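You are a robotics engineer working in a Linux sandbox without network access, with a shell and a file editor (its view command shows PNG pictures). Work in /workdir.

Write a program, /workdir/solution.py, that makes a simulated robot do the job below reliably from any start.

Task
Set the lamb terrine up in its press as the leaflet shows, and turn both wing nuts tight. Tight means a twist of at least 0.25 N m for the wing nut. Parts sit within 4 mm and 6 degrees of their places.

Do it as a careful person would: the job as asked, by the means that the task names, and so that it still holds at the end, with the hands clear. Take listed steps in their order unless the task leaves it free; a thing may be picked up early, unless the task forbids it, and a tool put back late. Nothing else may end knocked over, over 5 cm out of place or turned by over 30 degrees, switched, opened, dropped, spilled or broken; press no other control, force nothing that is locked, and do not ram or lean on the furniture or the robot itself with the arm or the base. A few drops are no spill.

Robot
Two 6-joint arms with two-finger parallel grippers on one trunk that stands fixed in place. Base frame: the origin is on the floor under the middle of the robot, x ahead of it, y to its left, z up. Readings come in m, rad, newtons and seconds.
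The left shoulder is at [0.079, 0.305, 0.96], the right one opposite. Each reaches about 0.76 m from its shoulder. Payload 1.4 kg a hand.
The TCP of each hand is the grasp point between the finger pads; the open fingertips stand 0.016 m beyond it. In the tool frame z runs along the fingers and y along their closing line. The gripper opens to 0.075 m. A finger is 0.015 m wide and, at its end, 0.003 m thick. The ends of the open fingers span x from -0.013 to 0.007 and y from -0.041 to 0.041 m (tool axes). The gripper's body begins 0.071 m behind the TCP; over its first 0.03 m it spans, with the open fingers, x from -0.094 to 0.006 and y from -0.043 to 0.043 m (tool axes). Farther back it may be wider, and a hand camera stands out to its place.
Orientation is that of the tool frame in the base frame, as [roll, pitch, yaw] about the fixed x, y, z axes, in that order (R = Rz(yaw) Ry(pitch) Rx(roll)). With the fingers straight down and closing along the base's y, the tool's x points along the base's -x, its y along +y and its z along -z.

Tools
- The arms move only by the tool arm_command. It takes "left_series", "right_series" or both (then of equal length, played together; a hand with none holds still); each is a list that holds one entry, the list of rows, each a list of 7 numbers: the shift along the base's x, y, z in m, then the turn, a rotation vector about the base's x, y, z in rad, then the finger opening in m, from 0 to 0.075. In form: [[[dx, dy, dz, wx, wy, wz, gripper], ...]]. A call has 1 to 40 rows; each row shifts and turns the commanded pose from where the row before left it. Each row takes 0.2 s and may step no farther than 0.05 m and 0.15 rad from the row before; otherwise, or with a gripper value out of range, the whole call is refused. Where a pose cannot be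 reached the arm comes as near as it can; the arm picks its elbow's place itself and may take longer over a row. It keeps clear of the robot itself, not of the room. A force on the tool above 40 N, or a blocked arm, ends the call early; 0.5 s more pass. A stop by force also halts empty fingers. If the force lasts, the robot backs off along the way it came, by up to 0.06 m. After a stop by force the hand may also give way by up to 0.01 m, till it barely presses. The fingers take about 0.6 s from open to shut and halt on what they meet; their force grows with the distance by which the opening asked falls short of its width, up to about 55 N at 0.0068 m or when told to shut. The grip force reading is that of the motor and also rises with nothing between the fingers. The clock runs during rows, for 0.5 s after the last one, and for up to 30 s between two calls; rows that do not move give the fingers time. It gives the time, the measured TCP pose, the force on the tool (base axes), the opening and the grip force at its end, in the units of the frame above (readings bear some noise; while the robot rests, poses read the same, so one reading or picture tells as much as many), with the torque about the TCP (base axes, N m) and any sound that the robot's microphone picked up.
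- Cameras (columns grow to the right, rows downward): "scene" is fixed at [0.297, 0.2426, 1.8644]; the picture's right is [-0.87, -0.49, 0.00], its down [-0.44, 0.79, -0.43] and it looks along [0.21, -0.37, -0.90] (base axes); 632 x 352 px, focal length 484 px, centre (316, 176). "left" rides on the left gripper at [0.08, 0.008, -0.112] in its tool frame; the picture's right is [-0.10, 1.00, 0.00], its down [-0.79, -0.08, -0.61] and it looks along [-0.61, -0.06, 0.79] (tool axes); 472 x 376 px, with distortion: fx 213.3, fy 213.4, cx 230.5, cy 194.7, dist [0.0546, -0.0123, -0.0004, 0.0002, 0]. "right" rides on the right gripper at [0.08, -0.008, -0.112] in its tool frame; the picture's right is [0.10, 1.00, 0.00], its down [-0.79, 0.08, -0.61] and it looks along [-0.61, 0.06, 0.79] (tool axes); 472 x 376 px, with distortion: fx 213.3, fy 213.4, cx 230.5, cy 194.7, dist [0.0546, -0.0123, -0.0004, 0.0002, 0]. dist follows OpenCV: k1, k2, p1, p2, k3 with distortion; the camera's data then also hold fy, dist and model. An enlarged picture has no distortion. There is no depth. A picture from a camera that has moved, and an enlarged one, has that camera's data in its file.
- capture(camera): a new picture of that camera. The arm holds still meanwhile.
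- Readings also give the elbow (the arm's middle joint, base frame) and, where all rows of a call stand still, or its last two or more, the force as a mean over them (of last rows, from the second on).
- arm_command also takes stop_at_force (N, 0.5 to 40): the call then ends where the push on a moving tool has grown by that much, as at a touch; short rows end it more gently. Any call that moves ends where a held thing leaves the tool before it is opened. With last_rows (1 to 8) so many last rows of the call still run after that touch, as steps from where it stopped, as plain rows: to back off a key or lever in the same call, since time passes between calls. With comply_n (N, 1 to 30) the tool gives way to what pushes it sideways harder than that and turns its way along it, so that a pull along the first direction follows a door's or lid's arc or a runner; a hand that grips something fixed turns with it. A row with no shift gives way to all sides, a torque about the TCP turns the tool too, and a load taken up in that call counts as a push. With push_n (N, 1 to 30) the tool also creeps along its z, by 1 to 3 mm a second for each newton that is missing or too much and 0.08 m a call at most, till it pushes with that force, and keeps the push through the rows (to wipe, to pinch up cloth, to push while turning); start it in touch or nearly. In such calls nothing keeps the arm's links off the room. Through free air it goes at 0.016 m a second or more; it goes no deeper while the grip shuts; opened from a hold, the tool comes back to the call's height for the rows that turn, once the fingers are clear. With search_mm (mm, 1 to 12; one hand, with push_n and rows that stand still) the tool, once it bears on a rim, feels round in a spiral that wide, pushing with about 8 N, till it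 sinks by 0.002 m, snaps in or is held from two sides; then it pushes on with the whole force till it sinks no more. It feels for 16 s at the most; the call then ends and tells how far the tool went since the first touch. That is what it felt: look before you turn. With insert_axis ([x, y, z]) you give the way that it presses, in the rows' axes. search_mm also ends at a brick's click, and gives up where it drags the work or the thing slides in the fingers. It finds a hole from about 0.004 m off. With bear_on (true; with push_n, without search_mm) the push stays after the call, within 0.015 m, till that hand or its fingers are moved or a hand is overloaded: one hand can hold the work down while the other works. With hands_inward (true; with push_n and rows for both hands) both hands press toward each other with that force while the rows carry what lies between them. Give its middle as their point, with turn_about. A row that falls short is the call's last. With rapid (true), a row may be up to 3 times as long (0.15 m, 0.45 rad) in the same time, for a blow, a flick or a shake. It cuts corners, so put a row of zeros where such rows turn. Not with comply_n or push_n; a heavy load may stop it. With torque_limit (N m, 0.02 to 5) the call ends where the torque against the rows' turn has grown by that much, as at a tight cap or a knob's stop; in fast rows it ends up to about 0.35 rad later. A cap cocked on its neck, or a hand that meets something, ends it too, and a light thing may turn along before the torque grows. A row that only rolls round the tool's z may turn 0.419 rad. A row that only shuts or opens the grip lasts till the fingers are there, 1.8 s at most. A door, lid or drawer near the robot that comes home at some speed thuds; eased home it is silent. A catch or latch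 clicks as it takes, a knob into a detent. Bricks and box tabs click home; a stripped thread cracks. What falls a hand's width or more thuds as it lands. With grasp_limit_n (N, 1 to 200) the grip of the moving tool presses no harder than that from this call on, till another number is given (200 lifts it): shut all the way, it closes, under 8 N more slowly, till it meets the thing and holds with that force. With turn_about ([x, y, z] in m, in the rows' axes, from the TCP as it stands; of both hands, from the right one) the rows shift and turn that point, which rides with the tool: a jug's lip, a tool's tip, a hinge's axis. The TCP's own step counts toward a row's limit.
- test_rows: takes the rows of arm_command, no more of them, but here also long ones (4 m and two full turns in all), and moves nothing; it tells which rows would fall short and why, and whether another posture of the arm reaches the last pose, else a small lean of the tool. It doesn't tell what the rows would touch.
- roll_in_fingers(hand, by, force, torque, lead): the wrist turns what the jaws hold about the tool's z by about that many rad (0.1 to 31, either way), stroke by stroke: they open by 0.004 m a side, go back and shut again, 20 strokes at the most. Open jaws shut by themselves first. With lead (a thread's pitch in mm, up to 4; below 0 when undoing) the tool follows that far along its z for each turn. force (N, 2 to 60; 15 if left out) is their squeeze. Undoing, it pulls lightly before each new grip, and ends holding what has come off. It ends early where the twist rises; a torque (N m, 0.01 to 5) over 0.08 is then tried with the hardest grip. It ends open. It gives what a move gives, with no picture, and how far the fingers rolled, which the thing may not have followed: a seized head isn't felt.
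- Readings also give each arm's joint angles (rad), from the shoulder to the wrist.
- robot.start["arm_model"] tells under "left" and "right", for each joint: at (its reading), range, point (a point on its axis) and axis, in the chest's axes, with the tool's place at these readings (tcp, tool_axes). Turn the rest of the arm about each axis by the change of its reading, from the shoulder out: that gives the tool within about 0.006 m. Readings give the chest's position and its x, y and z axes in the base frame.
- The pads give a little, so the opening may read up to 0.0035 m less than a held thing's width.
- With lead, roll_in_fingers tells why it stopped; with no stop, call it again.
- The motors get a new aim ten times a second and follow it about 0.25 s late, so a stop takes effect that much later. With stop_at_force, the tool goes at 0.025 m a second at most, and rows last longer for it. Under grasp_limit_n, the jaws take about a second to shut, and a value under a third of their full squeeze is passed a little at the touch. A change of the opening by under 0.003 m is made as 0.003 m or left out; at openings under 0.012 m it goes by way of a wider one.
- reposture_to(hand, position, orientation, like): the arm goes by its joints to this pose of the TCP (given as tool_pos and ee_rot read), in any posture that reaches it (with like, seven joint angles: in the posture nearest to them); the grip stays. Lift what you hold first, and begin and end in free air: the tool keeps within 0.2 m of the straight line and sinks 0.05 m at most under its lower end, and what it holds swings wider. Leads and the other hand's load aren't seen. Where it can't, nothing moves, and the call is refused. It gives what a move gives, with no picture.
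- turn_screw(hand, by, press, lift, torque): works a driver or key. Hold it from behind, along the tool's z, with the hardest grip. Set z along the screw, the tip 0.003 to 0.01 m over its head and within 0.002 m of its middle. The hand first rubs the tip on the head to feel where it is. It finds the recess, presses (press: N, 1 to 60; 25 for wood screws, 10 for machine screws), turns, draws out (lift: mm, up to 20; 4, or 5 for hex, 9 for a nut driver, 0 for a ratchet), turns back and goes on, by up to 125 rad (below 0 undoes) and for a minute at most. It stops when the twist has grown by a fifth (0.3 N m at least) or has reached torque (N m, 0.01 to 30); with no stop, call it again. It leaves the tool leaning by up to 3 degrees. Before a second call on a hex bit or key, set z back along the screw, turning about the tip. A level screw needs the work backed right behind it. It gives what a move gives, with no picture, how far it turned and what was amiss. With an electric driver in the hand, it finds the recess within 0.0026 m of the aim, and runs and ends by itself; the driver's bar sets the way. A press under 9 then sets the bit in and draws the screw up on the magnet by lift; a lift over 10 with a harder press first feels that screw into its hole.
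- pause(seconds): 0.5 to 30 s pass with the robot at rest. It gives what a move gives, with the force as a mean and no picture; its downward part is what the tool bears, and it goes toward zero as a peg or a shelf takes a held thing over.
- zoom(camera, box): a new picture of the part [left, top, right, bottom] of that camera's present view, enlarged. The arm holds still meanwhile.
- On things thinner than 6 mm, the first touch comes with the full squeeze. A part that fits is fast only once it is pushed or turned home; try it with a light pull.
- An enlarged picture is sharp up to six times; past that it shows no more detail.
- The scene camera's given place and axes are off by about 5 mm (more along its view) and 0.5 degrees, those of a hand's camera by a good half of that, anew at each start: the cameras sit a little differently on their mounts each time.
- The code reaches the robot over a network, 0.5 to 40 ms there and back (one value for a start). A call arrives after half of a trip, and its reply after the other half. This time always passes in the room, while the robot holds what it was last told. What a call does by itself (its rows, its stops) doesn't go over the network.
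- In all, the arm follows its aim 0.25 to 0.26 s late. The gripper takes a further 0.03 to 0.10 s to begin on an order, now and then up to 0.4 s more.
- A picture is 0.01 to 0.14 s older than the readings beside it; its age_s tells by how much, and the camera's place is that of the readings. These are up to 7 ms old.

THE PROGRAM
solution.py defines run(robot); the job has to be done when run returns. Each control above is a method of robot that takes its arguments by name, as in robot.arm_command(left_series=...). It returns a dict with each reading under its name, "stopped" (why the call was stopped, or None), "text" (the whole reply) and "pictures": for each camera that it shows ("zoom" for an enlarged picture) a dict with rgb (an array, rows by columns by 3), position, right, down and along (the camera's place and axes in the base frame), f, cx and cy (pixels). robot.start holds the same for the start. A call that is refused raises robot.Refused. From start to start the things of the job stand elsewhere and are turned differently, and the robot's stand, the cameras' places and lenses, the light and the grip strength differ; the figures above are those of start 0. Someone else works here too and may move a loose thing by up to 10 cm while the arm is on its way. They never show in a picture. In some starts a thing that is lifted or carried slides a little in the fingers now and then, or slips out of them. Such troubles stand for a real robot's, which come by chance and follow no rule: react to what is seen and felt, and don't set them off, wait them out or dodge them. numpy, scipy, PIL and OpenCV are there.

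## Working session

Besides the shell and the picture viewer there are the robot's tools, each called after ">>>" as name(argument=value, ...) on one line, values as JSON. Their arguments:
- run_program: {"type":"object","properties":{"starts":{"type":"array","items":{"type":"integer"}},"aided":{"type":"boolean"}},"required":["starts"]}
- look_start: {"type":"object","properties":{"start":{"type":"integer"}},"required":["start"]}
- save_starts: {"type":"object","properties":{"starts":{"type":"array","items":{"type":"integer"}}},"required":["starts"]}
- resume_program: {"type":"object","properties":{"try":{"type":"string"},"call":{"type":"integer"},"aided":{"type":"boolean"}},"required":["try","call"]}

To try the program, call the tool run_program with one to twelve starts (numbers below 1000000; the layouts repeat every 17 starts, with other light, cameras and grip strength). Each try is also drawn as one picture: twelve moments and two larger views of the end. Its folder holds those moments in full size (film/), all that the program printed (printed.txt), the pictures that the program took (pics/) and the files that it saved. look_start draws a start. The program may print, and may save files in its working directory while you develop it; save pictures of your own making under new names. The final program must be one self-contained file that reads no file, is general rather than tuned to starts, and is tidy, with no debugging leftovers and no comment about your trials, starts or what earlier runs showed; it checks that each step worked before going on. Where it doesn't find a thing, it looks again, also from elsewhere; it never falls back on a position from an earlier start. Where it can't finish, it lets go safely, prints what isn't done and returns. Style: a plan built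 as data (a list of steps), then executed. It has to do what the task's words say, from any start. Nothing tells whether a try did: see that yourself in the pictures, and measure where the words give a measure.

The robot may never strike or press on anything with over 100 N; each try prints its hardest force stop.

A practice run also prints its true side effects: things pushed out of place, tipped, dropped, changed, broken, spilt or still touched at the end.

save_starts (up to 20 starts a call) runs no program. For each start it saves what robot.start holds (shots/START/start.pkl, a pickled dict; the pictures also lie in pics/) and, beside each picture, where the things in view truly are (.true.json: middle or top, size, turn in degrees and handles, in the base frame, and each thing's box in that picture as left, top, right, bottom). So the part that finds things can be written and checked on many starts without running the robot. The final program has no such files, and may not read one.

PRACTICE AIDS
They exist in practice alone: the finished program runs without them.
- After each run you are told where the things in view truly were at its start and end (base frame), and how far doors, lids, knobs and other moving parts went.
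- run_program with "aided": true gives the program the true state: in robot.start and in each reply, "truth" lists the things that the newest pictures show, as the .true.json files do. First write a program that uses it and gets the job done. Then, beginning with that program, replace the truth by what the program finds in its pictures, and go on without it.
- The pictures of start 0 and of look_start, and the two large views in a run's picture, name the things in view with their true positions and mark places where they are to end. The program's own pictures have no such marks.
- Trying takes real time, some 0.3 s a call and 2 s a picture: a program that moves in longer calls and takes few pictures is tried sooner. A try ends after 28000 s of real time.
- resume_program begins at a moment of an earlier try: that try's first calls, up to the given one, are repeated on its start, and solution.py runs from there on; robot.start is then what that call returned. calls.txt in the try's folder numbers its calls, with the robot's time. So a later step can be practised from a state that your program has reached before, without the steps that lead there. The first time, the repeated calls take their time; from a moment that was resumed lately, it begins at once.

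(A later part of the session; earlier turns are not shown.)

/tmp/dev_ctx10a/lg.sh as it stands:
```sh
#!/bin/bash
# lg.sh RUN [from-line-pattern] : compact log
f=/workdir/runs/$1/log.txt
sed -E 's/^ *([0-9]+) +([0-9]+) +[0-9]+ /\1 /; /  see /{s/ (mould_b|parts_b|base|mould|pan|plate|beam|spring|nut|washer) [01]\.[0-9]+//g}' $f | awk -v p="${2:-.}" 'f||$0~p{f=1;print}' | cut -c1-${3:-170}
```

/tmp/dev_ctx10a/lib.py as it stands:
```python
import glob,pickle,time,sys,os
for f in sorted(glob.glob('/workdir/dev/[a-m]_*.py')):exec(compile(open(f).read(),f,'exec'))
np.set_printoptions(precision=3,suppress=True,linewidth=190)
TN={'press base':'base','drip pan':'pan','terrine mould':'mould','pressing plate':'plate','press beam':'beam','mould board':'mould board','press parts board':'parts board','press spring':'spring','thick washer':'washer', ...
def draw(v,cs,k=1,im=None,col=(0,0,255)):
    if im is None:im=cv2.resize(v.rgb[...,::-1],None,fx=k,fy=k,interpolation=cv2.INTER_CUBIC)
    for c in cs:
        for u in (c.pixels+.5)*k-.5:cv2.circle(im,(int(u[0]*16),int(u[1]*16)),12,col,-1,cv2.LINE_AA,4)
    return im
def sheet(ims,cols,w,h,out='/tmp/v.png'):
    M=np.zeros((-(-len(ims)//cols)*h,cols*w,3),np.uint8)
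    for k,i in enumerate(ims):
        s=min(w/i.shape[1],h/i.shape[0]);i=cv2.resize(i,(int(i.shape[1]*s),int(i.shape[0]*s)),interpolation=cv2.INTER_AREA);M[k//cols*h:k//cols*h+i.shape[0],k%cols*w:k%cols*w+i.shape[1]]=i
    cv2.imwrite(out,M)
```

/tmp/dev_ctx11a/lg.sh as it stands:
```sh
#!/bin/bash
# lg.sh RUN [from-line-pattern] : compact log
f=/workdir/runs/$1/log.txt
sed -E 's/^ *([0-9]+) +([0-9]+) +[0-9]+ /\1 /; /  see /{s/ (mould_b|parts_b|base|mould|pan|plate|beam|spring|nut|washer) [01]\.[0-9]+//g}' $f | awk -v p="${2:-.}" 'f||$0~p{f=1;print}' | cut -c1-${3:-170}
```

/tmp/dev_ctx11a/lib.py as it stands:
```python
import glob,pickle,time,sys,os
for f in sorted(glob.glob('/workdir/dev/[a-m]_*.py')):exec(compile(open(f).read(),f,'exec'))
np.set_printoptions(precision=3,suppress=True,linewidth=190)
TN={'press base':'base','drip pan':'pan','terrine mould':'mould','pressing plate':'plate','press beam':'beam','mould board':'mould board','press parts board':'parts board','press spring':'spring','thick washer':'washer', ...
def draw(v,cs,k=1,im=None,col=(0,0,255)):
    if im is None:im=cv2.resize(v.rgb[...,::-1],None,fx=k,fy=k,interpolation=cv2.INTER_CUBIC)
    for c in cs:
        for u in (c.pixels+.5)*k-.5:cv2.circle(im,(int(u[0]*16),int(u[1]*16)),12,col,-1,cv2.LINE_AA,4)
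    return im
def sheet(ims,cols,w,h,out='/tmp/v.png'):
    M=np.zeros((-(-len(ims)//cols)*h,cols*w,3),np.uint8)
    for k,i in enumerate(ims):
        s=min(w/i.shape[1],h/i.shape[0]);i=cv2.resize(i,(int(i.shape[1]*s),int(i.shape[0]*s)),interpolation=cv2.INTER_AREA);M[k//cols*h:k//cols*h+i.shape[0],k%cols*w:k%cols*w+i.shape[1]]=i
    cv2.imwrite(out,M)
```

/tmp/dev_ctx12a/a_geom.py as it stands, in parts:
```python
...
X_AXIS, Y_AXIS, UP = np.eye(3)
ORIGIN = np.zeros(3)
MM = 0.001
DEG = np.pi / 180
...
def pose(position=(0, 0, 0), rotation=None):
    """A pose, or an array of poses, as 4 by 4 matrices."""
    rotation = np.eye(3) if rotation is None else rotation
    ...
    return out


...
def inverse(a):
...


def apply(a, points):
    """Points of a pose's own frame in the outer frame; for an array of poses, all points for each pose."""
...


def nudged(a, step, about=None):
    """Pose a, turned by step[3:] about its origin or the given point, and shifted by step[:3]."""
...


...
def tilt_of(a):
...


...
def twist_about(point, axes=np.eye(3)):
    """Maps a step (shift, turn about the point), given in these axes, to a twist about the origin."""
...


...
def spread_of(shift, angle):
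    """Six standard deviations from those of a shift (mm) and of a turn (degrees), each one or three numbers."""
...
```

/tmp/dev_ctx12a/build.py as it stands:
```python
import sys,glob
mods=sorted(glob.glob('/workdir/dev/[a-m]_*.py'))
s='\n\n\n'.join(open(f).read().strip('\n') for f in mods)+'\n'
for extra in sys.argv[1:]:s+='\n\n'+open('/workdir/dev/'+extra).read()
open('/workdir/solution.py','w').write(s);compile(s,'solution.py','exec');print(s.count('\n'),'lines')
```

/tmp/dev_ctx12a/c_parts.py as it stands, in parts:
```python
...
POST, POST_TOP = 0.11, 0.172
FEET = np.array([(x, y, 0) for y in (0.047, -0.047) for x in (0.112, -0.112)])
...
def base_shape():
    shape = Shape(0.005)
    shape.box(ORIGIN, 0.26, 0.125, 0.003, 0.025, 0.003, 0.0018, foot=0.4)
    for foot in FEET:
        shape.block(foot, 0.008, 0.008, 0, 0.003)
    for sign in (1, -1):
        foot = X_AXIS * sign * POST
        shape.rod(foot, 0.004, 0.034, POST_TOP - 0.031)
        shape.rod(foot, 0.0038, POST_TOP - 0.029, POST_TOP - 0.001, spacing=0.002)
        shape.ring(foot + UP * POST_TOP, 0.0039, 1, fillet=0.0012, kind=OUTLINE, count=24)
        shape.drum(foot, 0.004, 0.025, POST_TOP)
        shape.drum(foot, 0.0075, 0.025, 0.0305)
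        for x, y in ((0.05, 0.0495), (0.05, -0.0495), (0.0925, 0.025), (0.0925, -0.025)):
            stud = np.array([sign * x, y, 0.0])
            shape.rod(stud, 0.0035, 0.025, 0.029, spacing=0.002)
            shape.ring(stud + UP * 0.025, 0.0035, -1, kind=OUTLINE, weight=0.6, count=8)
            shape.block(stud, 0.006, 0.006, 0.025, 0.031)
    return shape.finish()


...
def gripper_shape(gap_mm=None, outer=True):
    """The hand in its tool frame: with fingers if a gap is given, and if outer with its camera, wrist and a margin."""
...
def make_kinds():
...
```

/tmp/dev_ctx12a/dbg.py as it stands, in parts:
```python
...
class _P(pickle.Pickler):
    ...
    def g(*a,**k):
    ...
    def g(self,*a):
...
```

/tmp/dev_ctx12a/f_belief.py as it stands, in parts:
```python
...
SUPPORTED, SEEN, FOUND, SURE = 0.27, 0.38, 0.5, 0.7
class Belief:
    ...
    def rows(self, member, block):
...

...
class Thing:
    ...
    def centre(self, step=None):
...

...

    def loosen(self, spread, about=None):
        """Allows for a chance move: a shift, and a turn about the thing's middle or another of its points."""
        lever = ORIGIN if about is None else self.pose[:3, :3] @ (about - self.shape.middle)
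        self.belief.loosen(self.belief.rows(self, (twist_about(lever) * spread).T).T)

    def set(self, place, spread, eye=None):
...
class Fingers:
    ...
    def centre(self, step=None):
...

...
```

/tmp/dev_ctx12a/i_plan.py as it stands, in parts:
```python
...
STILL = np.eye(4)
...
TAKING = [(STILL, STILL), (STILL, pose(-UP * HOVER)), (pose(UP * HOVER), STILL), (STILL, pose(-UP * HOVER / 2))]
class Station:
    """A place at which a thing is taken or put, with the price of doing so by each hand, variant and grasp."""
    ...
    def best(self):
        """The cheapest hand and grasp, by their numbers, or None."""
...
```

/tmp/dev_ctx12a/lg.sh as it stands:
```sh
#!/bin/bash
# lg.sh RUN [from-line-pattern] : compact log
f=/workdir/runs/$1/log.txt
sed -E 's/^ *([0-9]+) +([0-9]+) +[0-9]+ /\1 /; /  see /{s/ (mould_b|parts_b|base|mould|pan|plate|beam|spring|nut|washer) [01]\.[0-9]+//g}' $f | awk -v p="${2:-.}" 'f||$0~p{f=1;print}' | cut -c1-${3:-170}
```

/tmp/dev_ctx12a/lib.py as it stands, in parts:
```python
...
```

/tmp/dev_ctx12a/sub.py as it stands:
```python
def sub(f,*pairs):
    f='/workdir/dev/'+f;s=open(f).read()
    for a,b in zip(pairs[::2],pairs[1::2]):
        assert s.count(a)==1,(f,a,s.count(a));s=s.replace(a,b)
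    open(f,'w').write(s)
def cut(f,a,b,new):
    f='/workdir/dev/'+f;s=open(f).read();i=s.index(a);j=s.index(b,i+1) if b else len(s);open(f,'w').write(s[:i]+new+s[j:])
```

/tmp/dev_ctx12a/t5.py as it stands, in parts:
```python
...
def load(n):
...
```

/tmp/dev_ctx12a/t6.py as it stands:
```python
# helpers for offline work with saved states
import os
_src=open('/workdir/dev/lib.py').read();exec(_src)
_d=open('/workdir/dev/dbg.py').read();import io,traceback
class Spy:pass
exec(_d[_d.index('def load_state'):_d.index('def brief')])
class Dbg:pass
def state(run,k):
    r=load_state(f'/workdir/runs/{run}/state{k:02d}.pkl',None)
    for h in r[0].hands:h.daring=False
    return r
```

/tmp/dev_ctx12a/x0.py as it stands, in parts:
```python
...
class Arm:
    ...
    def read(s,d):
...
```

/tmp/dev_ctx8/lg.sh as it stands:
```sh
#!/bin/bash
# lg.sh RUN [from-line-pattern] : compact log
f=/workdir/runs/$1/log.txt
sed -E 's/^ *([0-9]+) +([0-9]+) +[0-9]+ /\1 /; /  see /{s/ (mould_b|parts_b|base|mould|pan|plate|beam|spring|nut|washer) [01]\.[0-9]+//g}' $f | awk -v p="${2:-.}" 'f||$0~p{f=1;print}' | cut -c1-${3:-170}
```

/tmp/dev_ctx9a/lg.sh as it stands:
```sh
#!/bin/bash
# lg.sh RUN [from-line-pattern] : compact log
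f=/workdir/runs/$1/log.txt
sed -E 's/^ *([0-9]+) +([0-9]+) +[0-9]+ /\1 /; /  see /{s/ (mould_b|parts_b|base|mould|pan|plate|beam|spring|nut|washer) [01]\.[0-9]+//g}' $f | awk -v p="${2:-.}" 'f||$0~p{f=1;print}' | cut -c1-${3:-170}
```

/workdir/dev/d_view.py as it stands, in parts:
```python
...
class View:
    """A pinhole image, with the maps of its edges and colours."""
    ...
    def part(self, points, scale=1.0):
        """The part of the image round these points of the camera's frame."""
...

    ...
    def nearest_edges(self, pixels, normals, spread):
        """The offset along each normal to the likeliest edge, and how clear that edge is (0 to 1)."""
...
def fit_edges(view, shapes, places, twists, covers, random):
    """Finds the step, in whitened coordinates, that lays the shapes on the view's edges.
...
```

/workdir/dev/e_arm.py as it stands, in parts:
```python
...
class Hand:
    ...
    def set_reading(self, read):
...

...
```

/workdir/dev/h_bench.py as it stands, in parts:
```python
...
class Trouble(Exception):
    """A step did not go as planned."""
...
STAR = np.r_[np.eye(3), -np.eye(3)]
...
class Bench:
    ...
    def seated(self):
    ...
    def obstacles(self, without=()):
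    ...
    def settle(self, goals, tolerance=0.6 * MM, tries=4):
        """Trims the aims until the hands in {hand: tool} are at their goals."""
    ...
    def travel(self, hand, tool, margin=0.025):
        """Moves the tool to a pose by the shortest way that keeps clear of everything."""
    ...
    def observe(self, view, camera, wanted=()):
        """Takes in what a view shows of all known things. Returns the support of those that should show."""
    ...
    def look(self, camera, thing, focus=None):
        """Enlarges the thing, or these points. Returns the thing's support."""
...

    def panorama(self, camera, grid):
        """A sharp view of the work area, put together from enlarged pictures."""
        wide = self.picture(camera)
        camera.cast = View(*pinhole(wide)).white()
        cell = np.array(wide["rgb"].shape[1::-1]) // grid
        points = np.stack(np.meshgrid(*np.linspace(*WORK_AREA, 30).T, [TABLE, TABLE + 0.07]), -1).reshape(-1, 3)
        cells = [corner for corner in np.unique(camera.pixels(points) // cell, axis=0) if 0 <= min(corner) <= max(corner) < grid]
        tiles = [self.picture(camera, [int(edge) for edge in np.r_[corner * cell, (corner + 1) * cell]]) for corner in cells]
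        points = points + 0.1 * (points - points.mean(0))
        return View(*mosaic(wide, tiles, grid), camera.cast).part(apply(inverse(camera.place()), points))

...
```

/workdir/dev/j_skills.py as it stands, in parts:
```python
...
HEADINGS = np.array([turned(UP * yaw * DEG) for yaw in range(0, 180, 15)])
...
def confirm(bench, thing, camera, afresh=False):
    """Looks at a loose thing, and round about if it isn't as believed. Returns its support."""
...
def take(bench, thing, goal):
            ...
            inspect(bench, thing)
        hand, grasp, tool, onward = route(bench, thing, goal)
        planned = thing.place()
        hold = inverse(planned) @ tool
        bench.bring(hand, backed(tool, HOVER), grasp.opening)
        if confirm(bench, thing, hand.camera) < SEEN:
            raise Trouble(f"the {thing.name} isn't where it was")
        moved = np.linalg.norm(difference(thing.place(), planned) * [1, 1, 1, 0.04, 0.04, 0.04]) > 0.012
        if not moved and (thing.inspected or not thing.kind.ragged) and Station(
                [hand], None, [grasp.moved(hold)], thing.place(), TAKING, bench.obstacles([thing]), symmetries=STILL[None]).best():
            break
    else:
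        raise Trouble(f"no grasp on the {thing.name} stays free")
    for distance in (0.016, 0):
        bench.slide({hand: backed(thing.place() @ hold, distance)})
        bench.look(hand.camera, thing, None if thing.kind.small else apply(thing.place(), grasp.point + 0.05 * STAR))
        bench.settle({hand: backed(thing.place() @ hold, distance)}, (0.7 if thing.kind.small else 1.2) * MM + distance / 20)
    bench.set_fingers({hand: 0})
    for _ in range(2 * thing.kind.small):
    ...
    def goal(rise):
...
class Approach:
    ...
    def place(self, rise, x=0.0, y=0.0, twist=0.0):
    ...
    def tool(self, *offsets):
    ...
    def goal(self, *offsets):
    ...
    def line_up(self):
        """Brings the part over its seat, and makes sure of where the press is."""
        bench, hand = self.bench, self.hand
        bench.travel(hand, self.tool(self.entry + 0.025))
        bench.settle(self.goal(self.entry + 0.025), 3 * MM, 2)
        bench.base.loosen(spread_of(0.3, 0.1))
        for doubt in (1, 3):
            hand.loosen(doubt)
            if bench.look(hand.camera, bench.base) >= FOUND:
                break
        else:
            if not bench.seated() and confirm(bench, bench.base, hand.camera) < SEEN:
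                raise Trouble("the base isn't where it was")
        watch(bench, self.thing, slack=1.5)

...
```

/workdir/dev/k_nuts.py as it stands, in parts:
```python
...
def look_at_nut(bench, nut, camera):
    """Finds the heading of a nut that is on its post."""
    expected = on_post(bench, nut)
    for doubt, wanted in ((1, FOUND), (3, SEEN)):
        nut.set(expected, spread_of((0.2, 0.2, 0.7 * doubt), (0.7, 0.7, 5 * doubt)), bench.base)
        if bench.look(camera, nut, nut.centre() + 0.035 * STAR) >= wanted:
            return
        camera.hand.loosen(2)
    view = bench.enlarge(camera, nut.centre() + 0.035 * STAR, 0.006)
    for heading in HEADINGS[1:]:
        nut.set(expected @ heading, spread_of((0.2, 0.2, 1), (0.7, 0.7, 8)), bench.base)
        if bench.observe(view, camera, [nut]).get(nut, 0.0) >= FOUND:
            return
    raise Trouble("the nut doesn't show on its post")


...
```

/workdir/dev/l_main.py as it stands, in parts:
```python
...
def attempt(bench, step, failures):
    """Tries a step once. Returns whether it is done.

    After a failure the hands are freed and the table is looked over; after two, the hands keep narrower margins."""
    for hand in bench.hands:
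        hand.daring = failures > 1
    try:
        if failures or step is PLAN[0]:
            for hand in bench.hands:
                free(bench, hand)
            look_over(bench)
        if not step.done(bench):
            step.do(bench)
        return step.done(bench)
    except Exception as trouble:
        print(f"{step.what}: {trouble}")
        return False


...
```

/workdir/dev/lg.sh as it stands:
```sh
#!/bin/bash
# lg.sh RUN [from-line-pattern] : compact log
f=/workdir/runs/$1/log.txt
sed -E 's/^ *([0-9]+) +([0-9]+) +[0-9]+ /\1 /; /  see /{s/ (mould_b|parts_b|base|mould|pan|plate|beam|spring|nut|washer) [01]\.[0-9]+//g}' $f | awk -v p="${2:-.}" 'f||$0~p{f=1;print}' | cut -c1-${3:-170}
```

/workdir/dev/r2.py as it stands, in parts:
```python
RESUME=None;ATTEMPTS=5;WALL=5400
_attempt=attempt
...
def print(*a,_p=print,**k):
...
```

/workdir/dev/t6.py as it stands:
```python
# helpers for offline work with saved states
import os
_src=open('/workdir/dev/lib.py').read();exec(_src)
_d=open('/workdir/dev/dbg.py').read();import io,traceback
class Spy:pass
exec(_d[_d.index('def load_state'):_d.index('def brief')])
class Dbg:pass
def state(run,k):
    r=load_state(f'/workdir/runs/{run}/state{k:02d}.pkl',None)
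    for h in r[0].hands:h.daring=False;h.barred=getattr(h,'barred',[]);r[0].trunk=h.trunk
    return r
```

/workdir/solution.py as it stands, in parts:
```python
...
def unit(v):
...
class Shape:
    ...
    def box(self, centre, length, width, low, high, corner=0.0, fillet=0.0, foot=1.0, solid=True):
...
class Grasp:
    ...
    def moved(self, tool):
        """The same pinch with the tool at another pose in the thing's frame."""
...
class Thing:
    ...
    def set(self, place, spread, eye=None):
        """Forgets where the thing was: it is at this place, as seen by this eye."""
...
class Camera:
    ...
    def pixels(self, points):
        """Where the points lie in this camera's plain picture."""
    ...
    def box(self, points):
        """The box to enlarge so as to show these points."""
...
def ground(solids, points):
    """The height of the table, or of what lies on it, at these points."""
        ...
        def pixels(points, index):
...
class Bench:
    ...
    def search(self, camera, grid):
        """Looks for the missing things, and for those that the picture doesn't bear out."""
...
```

View /tmp/a.png

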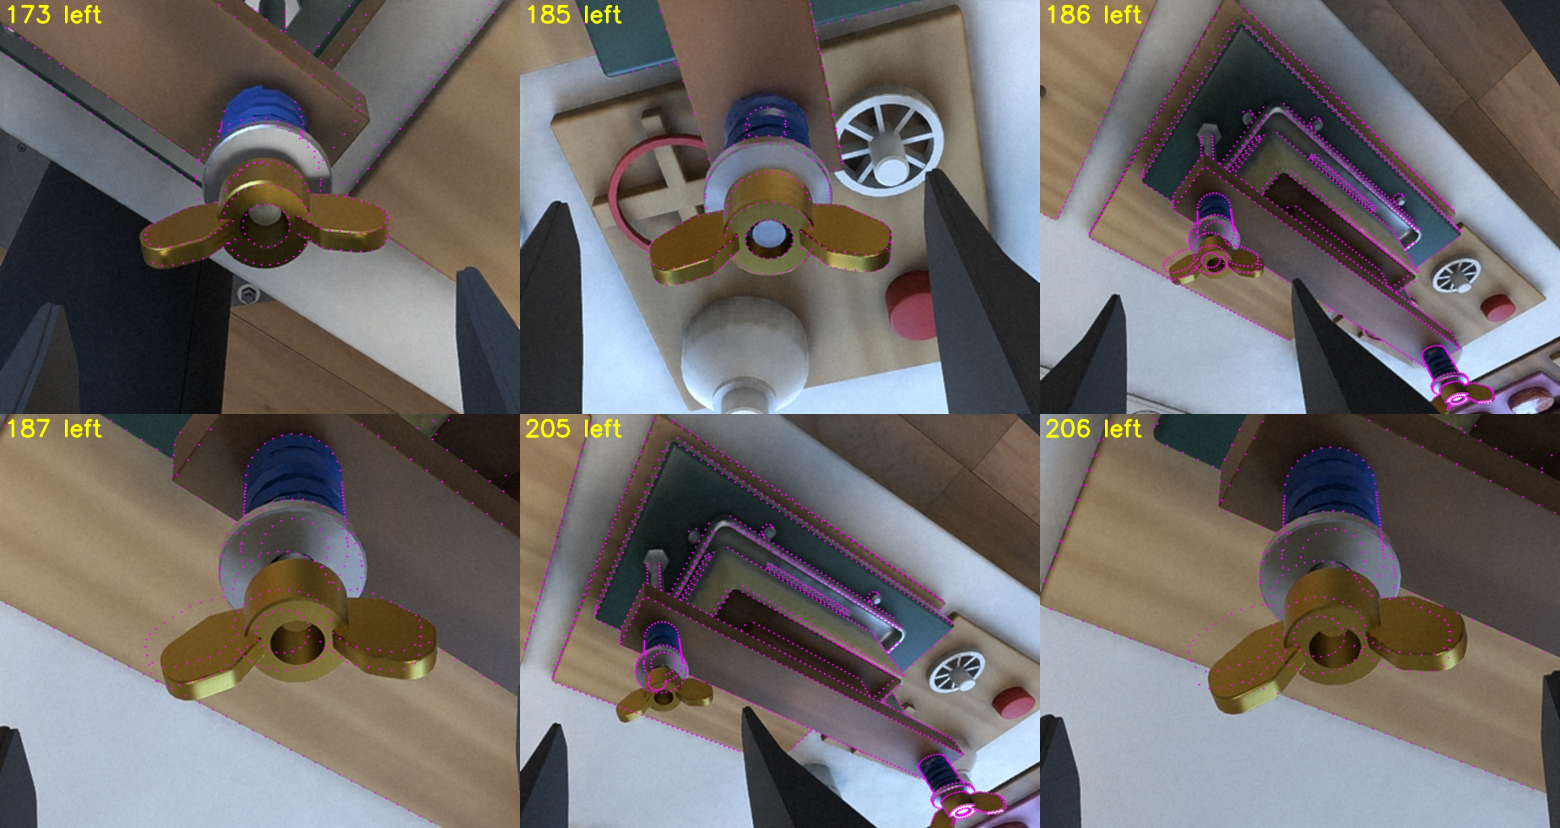

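View /tmp/b.png

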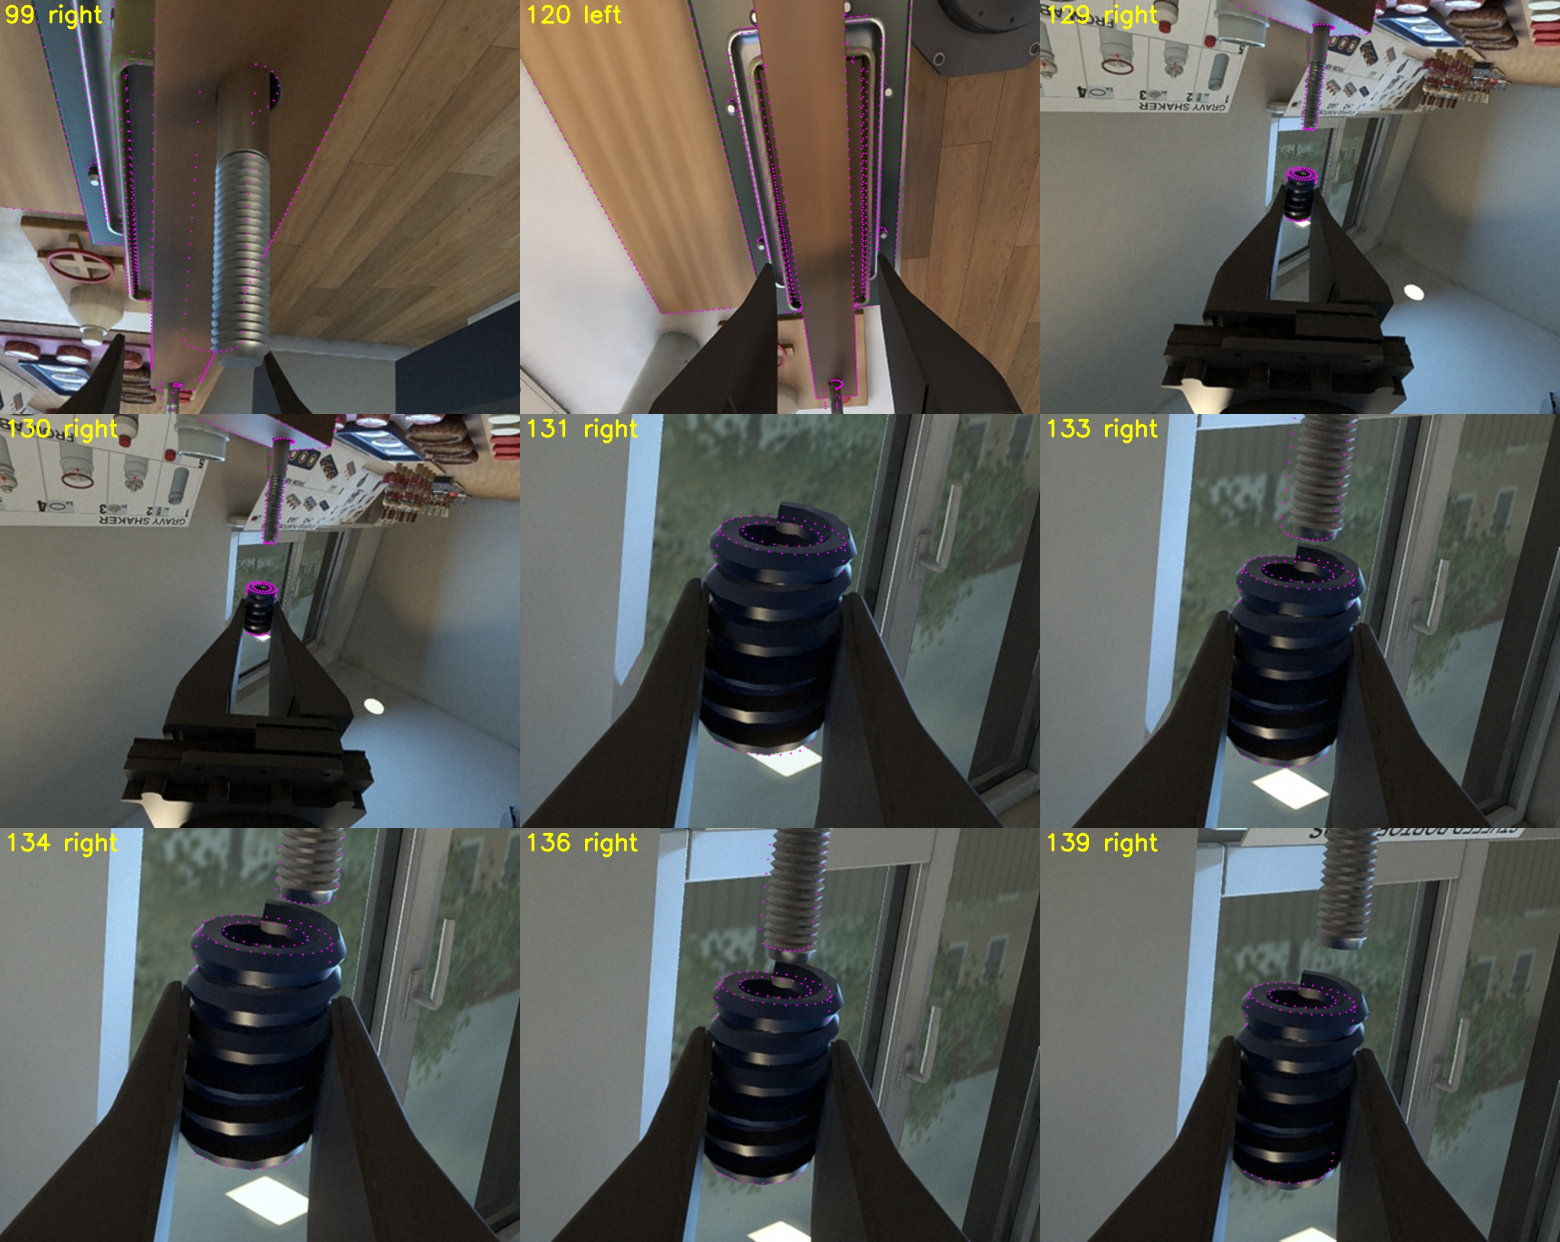

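```bash
cd /workdir/runs; python - <<'E'
import glob,re,ast,numpy as np
for f in sorted(glob.glob('02[2-8]_*/log.txt')):
    for l in open(f):
        if ' DONE [' in l and 'NOT' not in l:
            L=ast.literal_eval(l[l.index('['):]);g=lambda n:np.array([p for k,p in L if k==n],float)
            out=[]
            for n in('ng nut','washer','spring'):
                a=g(n);out.append('%.1f'%np.linalg.norm(a[0]-a[1]) if len(a)==2 else '-')
            n=g('ng nut');b=g('s base')
            print(f[:12],*out,(n.mean(0)-b[0]) if len(b) else '');break
E
grep -n "POST\b" ../dev/[a-m]_*.py | cut -c1-170
```

```text
025_start11/ 216.1 215.0 216.0 [-4.5  0.  85. ]
025_start9/l 216.5 215.5 215.5 [-0.5  0.  85. ]
026_start16/ 216.1 216.1 215.0 [-0.5  0.  85. ]
026_start37/ 216.2 215.2 215.2 [ 0.5  0.  85. ]
026_start38/ 216.1 216.1 216.2 [ 0.5  0.  85. ]
026_start39/ 216.1 215.2 216.1 [ 0.   0.5 85. ]
026_start48/ 216.2 215.2 215.3 [-3.5  0.  85. ]
026_start49/ 216.0 215.0 216.0 [-3.5  0.  85. ]
027_start0/l 216.1 215.1 - [-3.5  0.  85. ]
027_start52/ 216.0 214.0 216.0 [ 0.5  0.  85. ]
027_start55/ 216.0 215.1 215.1 [ 0.  0. 85.]
027_start57/ 216.0 216.0 216.0 [-4.5  0.  85. ]
027_start58/ 216.1 215.1 215.2 [ 0.  0. 85.]
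027_start61/ 216.1 216.1 215.1 [ 0.5  0.  85. ]
027_start62/ 216.0 215.0 216.0 [-3.5  0.  85. ]
028_start64/ 216.1 216.1 215.0 [ 0.5  0.  85. ]
028_start70/ 216.5 215.6 215.6 [-0.5  0.  85. ]
028_start73/ 215.3 215.5 214.3 [ 0.  0. 85.]
028_start76/ 215.5 215.5 214.4 [ 0.5  0.5 85. ]
028_start77/ 216.6 215.6 215.7 [-4.  0. 85.]
028_start80/ 216.0 216.0 215.0 [ 0.5  0.  85. ]
028_start83/ 216.0 215.0 215.0 [-3.5  0.  85. ]
028_start84/ 216.0 216.0 216.0 [ 0.  0. 85.]
../dev/c_parts.py:5:POST, POST_TOP = 0.11, 0.172
../dev/c_parts.py:49:        foot = X_AXIS * sign * POST
../dev/c_parts.py:99:        shape.ring(np.array([sign * POST, 0, 0.016]), 0.0045, 1, 0, count=20)
../dev/c_parts.py:100:        shape.ring(np.array([sign * POST, 0, 0]), 0.0045, -1, 0, count=20)
../dev/c_parts.py:230:        [(POST, 0, 0.125), (POST, 0, 0.105)], 0.008, 0.045, range(-85, 86, 5), [0.016], turn(UP * heading * DEG)[0],
../dev/h_bench.py:18:POSTS = blocks_shape(*[((x - 0.004, -0.004, 0.03), (x + 0.004, 0.004, POST_TOP)) for x in (POST, -POST)])
../dev/i_plan.py:81:    return base @ pose((side * POST, 0, SEATS[name].height))
../dev/i_plan.py:295:    points = apply(places, np.r_[FEET, [(POST, 0, 0), (-POST, 0, 0)]])
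../dev/i_plan.py:319:    feet, reaches = footing(bench, places), reach(bench, apply(places, [(x, 0, 0) for x in (POST, -POST, 0)]))
```

```bash
cd /workdir/dev; export OMP_NUM_THREADS=1 OPENBLAS_NUM_THREADS=1; f=$(find /workdir/shots -name "*scene*.true.json" | head -1); python - <<E
import json
d=json.load(open("$f"))
d=d if isinstance(d,list) else d.get('things',d)
for x in d:
    if any(k in x['name'] for k in ('press','pan','mould','washer','nut')):print(x['name'],x.get('size'))
E
cat > /tmp/dim.py <<'E'
exec(open('/workdir/dev/lib.py').read())
import random
def sh(kind,**kw):
    g=dict(globals());src=open('/workdir/dev/c_parts.py').read()
    for a,b in kw.get('rep',[]):
        assert a in src;src=src.replace(a,b)
    exec(src,g);return g[kind+'_shape']()
fs=glob.glob('/workdir/runs/028_*/look*.pkl');random.seed(0);random.shuffle(fs)
def test(name,variants,most,cond):
    shapes=[sh(name,rep=r) for r in variants];res=[]
    for f in fs:
        D=pickle.load(open(f,'rb'));T=[t for t in D['things'] if t[0]==name][0:1]
        if not T or not T[0][3] or (T[0][2] or 0)<.6 or D['tool'] is None or not cond(D):continue
        v=View(cv2.imdecode(D['png'],1),D['f'],D['centre'],D['cast']);P=T[0][1]
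        cov=[(K[t[0]].shape,t[1],0) for t in D['things'] if t[0]!=name and 'board' not in t[0]]+[(gripper_shape(round(D['gap']/MM),False),D['tool'],MM)]
        row=[]
        for s in shapes:
            c=apply(P,s.middle);sp=spread_of(1.5,.7);tw=twist_about(c)*sp
            st,_,(ct,)=fit_edges(v,[s],lambda z:[nudged(P,z*sp,c)],[tw],cov,np.random.default_rng(0))
            o,cl=v.nearest_edges(ct.pixels,ct.normals,1.2);row.append(np.mean(cl*np.exp(-.5*(o/1.2)**2)) if len(o) else 0)
        res.append(row)
        if len(res)>=most:break
    res=np.array(res);print(name,len(res),(res.mean(0)).round(4),np.bincount(res.argmax(1),minlength=len(shapes)))
K=make_kinds()
P=lambda x:('POST, POST_TOP = 0.11,','POST, POST_TOP = %g,'%x)
test('base',[[P(x)] for x in(.106,.107,.108,.109,.11)],50,lambda D:True)
test('beam',[[P(x)] for x in(.106,.107,.108,.109,.11)],50,lambda D:D['f']>400)
test('beam',[[P(.108),('0.016]), 0.0045','0.016]), %g'%r),('0, 0]), 0.0045','0, 0]), %g'%r)] for r in(.0042,.0045,.0048,.0051)],50,lambda D:D['f']>400)
test('base',[[P(.108),('(0.0925, 0.025), (0.0925, -0.025)','(%g, 0.025), (%g, -0.025)'%(x,x))] for x in(.0905,.0915,.0925,.0935)],50,lambda D:True)
E
python /tmp/dim.py
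```

```text
press base [0.26, 0.125, 0.172]
drip pan [0.175, 0.089, 0.016]
terrine mould [0.15, 0.058, 0.06]
pressing plate [0.142, 0.05, 0.036]
press beam [0.25, 0.03, 0.016]
press spring [0.019, 0.018, 0.03]
thick washer [0.025, 0.024, 0.003]
press spring [0.019, 0.018, 0.03]
thick washer [0.025, 0.024, 0.003]
wing nut [0.043, 0.016, 0.02]
wing nut [0.043, 0.016, 0.02]
press parts board [0.27, 0.2, 0.026]
mould board [0.27, 0.22, 0.01]
base 50 [0.814 0.824 0.831 0.828 0.817] [12  8 17 10  3]
beam 50 [0.837 0.867 0.878 0.868 0.843] [16  5 20  8  1]
beam 50 [0.866 0.878 0.887 0.881] [15 10 12 13]
base 50 [0.828 0.83  0.831 0.83 ] [19  7 10 14]
```

```bash
cd /workdir/dev; ./lg.sh ../runs/028_start82 "" 120 | grep -E "STEP|-> site|carry_base|\*base" | head -50; for r in ../runs/02[5-8]_*; do echo -n "$(basename $r): "; grep -o "\*base [0-9.]*([^)]*)" $r/log.txt | sed 's/.*|//;s/)//' | uniq -c | awk '{printf "%s×%s ",$2,$1}'; echo; done | grep -E "/[1-9]" | cut -c1-200
```

```text
0 STEP stand the base within reach 0
49    -> site [388 174 740 t0 y90] [('nut', '[390 -204 740 t0 y60]'), ('mould', '[390 -79 740 t0 y90]'), ('plate', '[540
135 carry_base
138   see 34 left f350 z2.7 *base 0.69(5 4 0|0/0)
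140   see 35 right f359 z2.2 *base 0.73(5 4 0|0/0)
142   see 36 left f327 z0.7 *base 0.75(5 4 0|0/0)
143   see 37 right f295 z1.1 *base 0.92(5 4 0|0/0)
151   see 38 left f317 z2.2 *base 0.69(5 4 -0|0/0)
152   see 39 right f351 z2.8 *base 0.51(5 4 -0|0/0)
165 STEP set the drip pan on the base 0
180   see 46 left f221 z1.9 *base 0.84(4 4 -0|0/0)
210 STEP set the mould in the pan 0
229   see 59 right f251 z2.5 *base 0.40(8 5 -1|0/3)
230   see 60 right f250 z2.7 *base 0.49(8 5 -1|1/3)
258 STEP lay the pressing plate on the terrine 0
275   see 73 left f266 z3.5 *base 0.55(7 5 -1|1/3)
307 STEP lay the beam over the posts 0
326   see 87 right f239 z2.3 *base 0.52(7 5 -1|1/3)
392 STEP lay the beam over the posts 1
426   see 108 left f320 z3.7 *base 0.79(6 5 -0|1/3)
495 STEP put the first spring on 0
527   see 129 right f221 z3.4 *base 0.46(6 5 -1|1/3)
528   see 130 right f221 z2.2 *base 0.49(6 5 -1|1/3)
636 STEP put the first spring on 1
688   see 157 left f414 z3.8 *base 0.57(6 5 1|1/3)
855 STEP put the first spring on 2
919   see 184 left f383 z2.6 *base 0.74(5 4 0|1/3)
952 STEP put the second spring on 0
975   see 196 right f331 z4.5 *base 0.67(5 4 0|2/3)
1059 STEP put the second spring on 1
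1112   see 216 right f345 z3.8 *base 0.54(5 5 1|2/3)
1231 STEP put the second spring on 2
1281   see 242 right f346 z3.1 *base 0.54(4 5 1|2/3)
1332 STEP put the first washer on 0
1357   see 253 left f397 z4.4 *base 0.69(4 4 1|2/3)
1381 STEP put the second washer on 0
1402   see 264 right f353 z4.0 *base 0.77(5 5 1|2/3)
1441 STEP start the first wing nut 0
1497   see 282 left f263 z5.0 *base 0.54(4 4 1|2/3)
1522 STEP start the second wing nut 0
1574   see 300 left f355 z5.3 *base 0.46(4 5 0|2/3)
1575   see 301 left f352 z5.5 *base 0.69(4 5 0|2/3)
1627   see 305 left f360 z5.6 *base 0.71(3 5 0|2/3)
1674 STEP run the wing nuts down 0
1678   see 310 left f465 z5.4 *base 0.91(3 5 0|2/3)
025_start11: 0/0×4 2/2×8 3/2×3 2/2×12 2/3×2 
025_start6: 0/0×4 2/3×2 3/3×3 
026_start40: 0/0×8 2/3×4 3/3×1 
026_start48: 0/0×4 2/3×3 2/2×13 2/3×7 
026_start49: 0/0×10 2/2×2 3/2×1 2/2×11 2/3×8 
027_start0: 0/0×5 2/0×1 0/0×11 2/3×4 3/3×18 
027_start57: 0/0×4 2/3×3 3/3×17 
027_start62: 0/0×4 2/2×18 2/3×3 
028_start77: 0/0×4 2/3×5 3/3×17 
028_start82: 0/0×7 0/3×1 1/3×8 2/3×10 
028_start83: 0/0×4 2/2×2 3/2×5 2/2×6 3/2×2 2/2×4 2/3×3 
```

```bash
cd /workdir/dev; export OMP_NUM_THREADS=1 OPENBLAS_NUM_THREADS=1; grep -n "def twist_about" -A8 a_geom.py; grep -n "def spread_of" -A4 a_geom.py; cat > /tmp/e3.py <<'E'
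exec(open('/workdir/dev/sub.py').read())
sub('c_parts.py','POST, POST_TOP = 0.11,','POST, POST_TOP = 0.108,','0.016]), 0.0045','0.016]), 0.0048','0, 0]), 0.0045','0, 0]), 0.0048')
sub('f_belief.py','''    def loosen(self, spread, about=None):
        """Allows for a chance move: a shift, and a turn about the thing's middle or another of its points."""
        lever = ORIGIN if about is None else self.pose[:3, :3] @ (about - self.shape.middle)
        self.belief.loosen(self.belief.rows(self, (twist_about(lever) * spread).T).T)
''','''    def motions(self, pivot):
        """How the state changes as the thing shifts, and as it turns about a point of the frame that its pose is kept in."""
        return self.belief.rows(self, twist_about(pivot - apply(self.pose, self.shape.middle)).T).T

    def loosen(self, spread, about=None):
        """Allows for a chance move: a shift, and a turn about the thing's middle or another of its points."""
        self.belief.loosen(self.motions(apply(self.pose, self.shape.middle if about is None else about)) * spread)
''')
sub('h_bench.py','''    def panorama(self, camera, grid):''','''    def loosen_press(self, times):
        """Allows for the work on the press to have shifted it and the boards, or tipped it over its rear feet."""
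        pivot = self.base.place()[:3, 3] + X_AXIS * FEET[0, 1]
        motions = sum(thing.motions(pivot) for thing in [self.base, *self.seated()])
        self.belief.loosen(motions * spread_of((1, 1, 0.15), (0.1, 0.6, 0.3)) * times)
        for board in self.boards:
            board.loosen(spread_of((0.4, 0.4, 0), (0, 0, 0.1)) * times)

    def look_at_press(self, camera, doubts):
        """Looks at the press with growing doubt until it shows as believed. Returns whether it did."""
        for doubt in doubts:
            self.loosen_press(doubt)
            if camera.hand:
                camera.hand.loosen(2.5 * doubt)
            support = self.look(camera, self.base)
            if not 0 < support < FOUND + 0.1:
                break
        return support >= FOUND

    def panorama(self, camera, grid):''')
sub('j_skills.py','''        bench.travel(hand, self.tool(self.entry + 0.025))
        bench.settle(self.goal(self.entry + 0.025), 3 * MM, 2)
        bench.base.loosen(spread_of(0.3, 0.1))
        for doubt in (1, 3):
            hand.loosen(doubt)
            if bench.look(hand.camera, bench.base) >= FOUND:
                break
        else:
            if not bench.seated() and confirm(bench, bench.base, hand.camera) < SEEN:
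                raise Trouble("the base isn't where it was")
''','''        bench.look_at_press(bench.scene, (1, 3))
        bench.travel(hand, self.tool(self.entry + 0.025))
        bench.settle(self.goal(self.entry + 0.025), 3 * MM, 2)
        if not (bench.look_at_press(hand.camera, (0.4, 1.2)) or bench.seated() or confirm(bench, bench.base, hand.camera) >= SEEN):
            raise Trouble("the base isn't where it was")
''')
sub('k_nuts.py','''spread_of((0.2, 0.2, 0.7 * doubt), (0.7, 0.7, 5 * doubt))''','''spread_of(np.array([0.25, 0.25, 0.7]) * doubt, (0.7, 0.7, 5 * doubt))''',
'''        camera.hand.loosen(2)
''','''        camera.hand.loosen(2)
        bench.loosen_press(1)
''','''spread_of((0.2, 0.2, 1), (0.7, 0.7, 8))''','''spread_of(1.5, (0.7, 0.7, 8))''','for heading in HEADINGS[1:]:','for heading in HEADINGS:',
'''    bench.look(hand.camera, bench.base)
''','''    bench.look_at_press(hand.camera, (0.4, 1.2))
''')
sub('r2.py','WALL=5400','WALL=8000')
E
python /tmp/e3.py; cat > /tmp/q.py <<'E'
exec(open('/workdir/dev/t6.py').read())
import json
from PIL import Image
# the scene panorama of start 82 at call ~400 with the stale belief
b=state('028_start82',5)[0];print(tilt_of(b.base.place())/DEG,b.base.centre())
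fs=[f for f in sorted(glob.glob('/workdir/runs/028_start82/pics/*.json')) if 393<=int(os.path.basename(f).split('_')[0])<=409];print([os.path.basename(f) for f in fs])
def pic(f):
    d=json.load(open(f));d['rgb']=np.array(Image.open(f[:-5]+'.png').convert('RGB'));return d
for h in b.hands:h.set_reading(h.rest)
fs=fs[[k for k,f in enumerate(fs) if 'scene' in f][0]:]
it=iter(fs);b.picture=lambda camera,box=None:pic(next(it))
v=b.panorama(b.scene,4);v=v.part(apply(inverse(b.scene.place()),b.base.centre()+.17*STAR))
for d in (0,1,3,1):
    b.loosen_press(d);s=b.observe(v,b.scene,[b.base]);print(d,{t.name:round(x,2) for t,x in s.items()},tilt_of(b.base.place())/DEG,b.base.centre())
E
python /tmp/q.py
```

```text
101:def twist_about(point, axes=np.eye(3)):
102-    """Maps a step (shift, turn about the point), given in these axes, to a twist about the origin."""
103-    out = np.zeros((6, 6))
104-    out[:3, :3] = out[3:, 3:] = axes
105-    out[:3, 3:] = skew(point) @ axes
106-    return out
107-
108-
109-def align(a, b):
115:def spread_of(shift, angle):
116-    """Six standard deviations from those of a shift (mm) and of a turn (degrees), each one or three numbers."""
117-    return np.r_[np.broadcast_to(shift, 3) * MM, np.broadcast_to(angle, 3) * DEG]
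118-
119-
1.1484002285599375 [0.39  0.175 0.826]
['407_zoom.json', '408_zoom.json', '409_zoom.json']Traceback (most recent call last):
  File "/tmp/q.py", line 10, in <module>
    fs=fs[[k for k,f in enumerate(fs) if 'scene' in f][0]:]
          ~~~~~~~~~~~~~~~~~~~~~~~~~~~~~~~~~~~~~~~~~~~~^^^
IndexError: list index out of range
```

```bash
cd /workdir/dev; export OMP_NUM_THREADS=1 OPENBLAS_NUM_THREADS=1; python - <<'E'
exec(open('/workdir/dev/sub.py').read())
sub('l_main.py','''            break
    for hand in bench.hands:''','''            break
    else:
        print("The terrine is in its press and both wing nuts are tight.")
    for hand in bench.hands:''','''    After a failure the hands are freed and the table is looked over; after two, the hands keep narrower margins."""''','''    After a failure of any kind the hands are freed and the table is looked over; after two, margins are narrowed."""''')
E
python build.py; python -m pyflakes ../solution.py 2>&1 | head; python - <<'E'
import ast,re,collections
s=open('/workdir/solution.py').read();t=ast.parse(s)
names=[n.name for n in ast.walk(t) if isinstance(n,(ast.FunctionDef,ast.ClassDef))]+[x.id for n in t.body if isinstance(n,ast.Assign) for tg in n.targets for x in ast.walk(tg) if isinstance(x,ast.Name)]
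print('unused',[n for n in set(names) if len(re.findall(r'\b'+n+r'\b',s))<2 and not n.startswith('__')])
print('long',[(i+1,len(l)) for i,l in enumerate(s.split('\n')) if len(l)>130])
print([l.strip() for l in s.split('\n') if re.search(r'\b(trial|start \d|run \d|debug|TODO|open\()',l)])
print('blank3',len(re.findall(r'\n\n\n\n',s)))
E
cat > /tmp/q.py <<'E'
exec(open('/workdir/dev/t6.py').read())
b=state('028_start82',5)[0]
class Rb:
    def zoom(s,camera,box):
        f=484*632/(box[2]-box[0]);p=dict(b.scene.lens);p.update(f=f,cx=(316-box[0])*f/484,cy=(176-box[1])*f/484);return {'pictures':{'zoom':p}}
b.robot=Rb();print(b.look_at_press(b.scene,(1,3)), b.belief.doubt(b.base,b.scene))
E
python /tmp/q.py; timeout 250 python t10.py "range(200,206)" | cut -c1-150
```

```text
2877 lines
python3.13: No module named pyflakes
unused []
long [(1363, 131), (1447, 133), (1655, 140), (1674, 136), (1863, 133), (2227, 131), (2531, 131)]
['trials = steps[:, None] + random.normal(0, 1, (len(steps), 900 // len(steps), len(modes))) * spread', 'trials[:, 0] = steps', 'merits = merit(trials.reshape(-1, len(modes)), level).reshape(len(steps), -1)', 'steps = trials[np.arange(len(steps)), merits.argmax(1)][np.argsort(-merits.max(1))[:max(6, len(steps) * 3 // 5)]]', 'trials = unit(thing.belief.random.normal(size=(40000, 3)))', 'angles, seemed = np.arccos(np.abs(trials @ rays.T)), np.arccos(np.abs(np.sum(axes * rays, 1)))', 'misses = np.sum((trials @ np.cross(rays, axes).T / (2.5 * DEG)) ** 2 + ((angles - seemed) / (14 * DEG)) ** 2, 1)', 'axis = trials[misses.argmin()]']
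blank3 0
False 0.0016179455125423239
200 L13 ok moved spring r0.54 27s
201 L14 ok shove; moved nut r0.49 42s
202 L15 ok moved spring r0.48 26s
203 L16 ok moved nut r0.43 100s
204 L0 ok moved beam r0.50 40s
```

```bash
cd /workdir/dev; awk 'length>128{print FILENAME":"FNR": "$0}' [a-m]_*.py
```

```text
d_view.py:122:         left, centre, right = (cv2.remap(self.tone, side, None, cv2.INTER_LINEAR, borderMode=cv2.BORDER_REPLICATE) for side in at)
h_bench.py:11: DETOURS = np.array([(x, y, z) for z in (0, 0.03, 0.07, 0.12, 0.18) for x, y in ((0, 0), (-0.1, 0), (-0.07, 0.07), (-0.07, -0.07))])
h_bench.py:95:                 hand.name + "_series": [[row + [hand.opening] for row in rows[hand][first:first + 40].tolist()]] for hand in series})
h_bench.py:284:         cells = [corner for corner in np.unique(camera.pixels(points) // cell, axis=0) if 0 <= min(corner) <= max(corner) < grid]
h_bench.py:303:             if thing.kind.round and abs(axis[2]) < 0.3 and np.ptp(ground(floors, thing.centre() + 0.016 * np.outer([1, -1], heading))) < MM:
h_bench.py:322:             self.belief.loosen(self.belief.rows(thing, np.eye(6))[:3].T @ unit(thing.centre() - camera.place()[:3, 3])[:, None] * 0.006)
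i_plan.py:131:         prices += np.interp(reach(bench, places[:, :3, 3]), (0.47, 0.56, 0.76), (0, 0.4, 4)) + 1.5 * (kind.round and lie[2, 2] < 0.5)
i_plan.py:324:     prices = np.select([feet[:, :2].min(1) > 0.012, feet[:, :2].max(1) < -0.01], [0, 1.5], 2.5) + 25 * np.ptp(feet[:, :2], axis=1)
j_skills.py:124:                 [hand], None, [grasp.moved(hold)], thing.place(), TAKING, bench.obstacles([thing]), symmetries=STILL[None]).best():
j_skills.py:428:         if not (bench.look_at_press(hand.camera, (0.4, 1.2)) or bench.seated() or confirm(bench, bench.base, hand.camera) >= SEEN):
```

```bash
cd /workdir/dev; export OMP_NUM_THREADS=1 OPENBLAS_NUM_THREADS=1; cat > /tmp/e4.py <<'E'
exec(open('/workdir/dev/sub.py').read())
sub('d_view.py','''borderMode=cv2.BORDER_REPLICATE) for side in at)''','''borderMode=cv2.BORDER_REPLICATE)
                               for side in at)''')
sub('h_bench.py','''(0, 0.03, 0.07, 0.12, 0.18) for x, y in''','''(0, 0.03, 0.07, 0.12, 0.18)
                    for x, y in''',
'''.tolist()]] for hand in series})''','''.tolist()]]
                for hand in series})''',
'''        cells = [corner for corner in np.unique(camera.pixels(points) // cell, axis=0) if 0 <= min(corner) <= max(corner) < grid]
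''','''        cells = np.unique(camera.pixels(points) // cell, axis=0)
        cells = cells[((cells >= 0) & (cells < grid)).all(1)]
''',
'''            if thing.kind.round and abs(axis[2]) < 0.3 and np.ptp(ground(floors, thing.centre() + 0.016 * np.outer([1, -1], heading))) < MM:
''','''            ends = thing.centre() + 0.016 * np.outer([1, -1], heading)
            if thing.kind.round and abs(axis[2]) < 0.3 and np.ptp(ground(floors, ends)) < MM:
''',
'''            self.belief.loosen(self.belief.rows(thing, np.eye(6))[:3].T @ unit(thing.centre() - camera.place()[:3, 3])[:, None] * 0.006)
''','''            ray = unit(thing.centre() - camera.place()[:3, 3])
            self.belief.loosen(thing.motions(thing.centre())[:, :3] @ ray[:, None] * 0.006)
''')
sub('i_plan.py','''(0, 0.4, 4)) + 1.5 * (kind.round and lie[2, 2] < 0.5)''','''(0, 0.4, 4))
        prices += 1.5 * (kind.round and lie[2, 2] < 0.5)''',
'''[0, 1.5], 2.5) + 25 * np.ptp(feet[:, :2], axis=1)''','''[0, 1.5], 2.5)
    prices += 25 * np.ptp(feet[:, :2], axis=1)''')
sub('j_skills.py','''        if not moved and (thing.inspected or not thing.kind.ragged) and Station(
                [hand], None, [grasp.moved(hold)], thing.place(), TAKING, bench.obstacles([thing]), symmetries=STILL[None]).best():
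''','''        station = Station([hand], None, [grasp.moved(hold)], thing.place(), TAKING, bench.obstacles([thing]),
                          symmetries=STILL[None])
        if not moved and (thing.inspected or not thing.kind.ragged) and station.best():
''',
'''        if not (bench.look_at_press(hand.camera, (0.4, 1.2)) or bench.seated() or confirm(bench, bench.base, hand.camera) >= SEEN):
''','''        shown = bench.look_at_press(hand.camera, (0.4, 1.2))
        if not shown and not bench.seated() and confirm(bench, bench.base, hand.camera) < SEEN:
''')
E
python /tmp/e4.py; python t11.py 027_start67 | tail -4; python build.py; tail -45 ../solution.py; cp -r /workdir/dev /tmp/dev_ctx12b
```

```text
find nut 0.74 1.3s 180 74
find washer 0.93 1.0s 182 77
find washer 0.92 0.9s 182 77
257 145
2887 lines
    seat_step("lay the pressing plate on the terrine", "plate"),
    seat_step("lay the beam over the posts", "beam"),
    seat_step("put the first spring on", "spring", 1),
    seat_step("put the second spring on", "spring", -1),
    seat_step("put the first washer on", "washer", 1),
    seat_step("put the second washer on", "washer", -1),
    seat_step("start the first wing nut", "nut", 1),
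    seat_step("start the second wing nut", "nut", -1),
    Step("run the wing nuts down", run_down, lambda bench: run_down in bench.finished),
    Step("turn both wing nuts tight", tighten, lambda bench: tighten in bench.finished),
]
ATTEMPTS = 8


def attempt(bench, step, failures):
    """Tries a step once. Returns whether it is done.

    After a failure of any kind the hands are freed and the table is looked over; after two, margins are narrowed."""
    for hand in bench.hands:
        hand.daring = failures > 1
    try:
        if failures or step is PLAN[0]:
            for hand in bench.hands:
                free(bench, hand)
            look_over(bench)
        if not step.done(bench):
            step.do(bench)
        return step.done(bench)
    except Exception as trouble:
        print(f"{step.what}: {trouble}")
        return False


def run(robot):
    bench = Bench(robot)
    for number, step in enumerate(PLAN):
        if not any(attempt(bench, step, failures) for failures in range(ATTEMPTS)):
            print("Not done: " + "; ".join(left.what for left in PLAN[number:]))
            break
    else:
        print("The terrine is in its press and both wing nuts are tight.")
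    for hand in bench.hands:
            free(bench, hand)
            bench.retire(hand)
```

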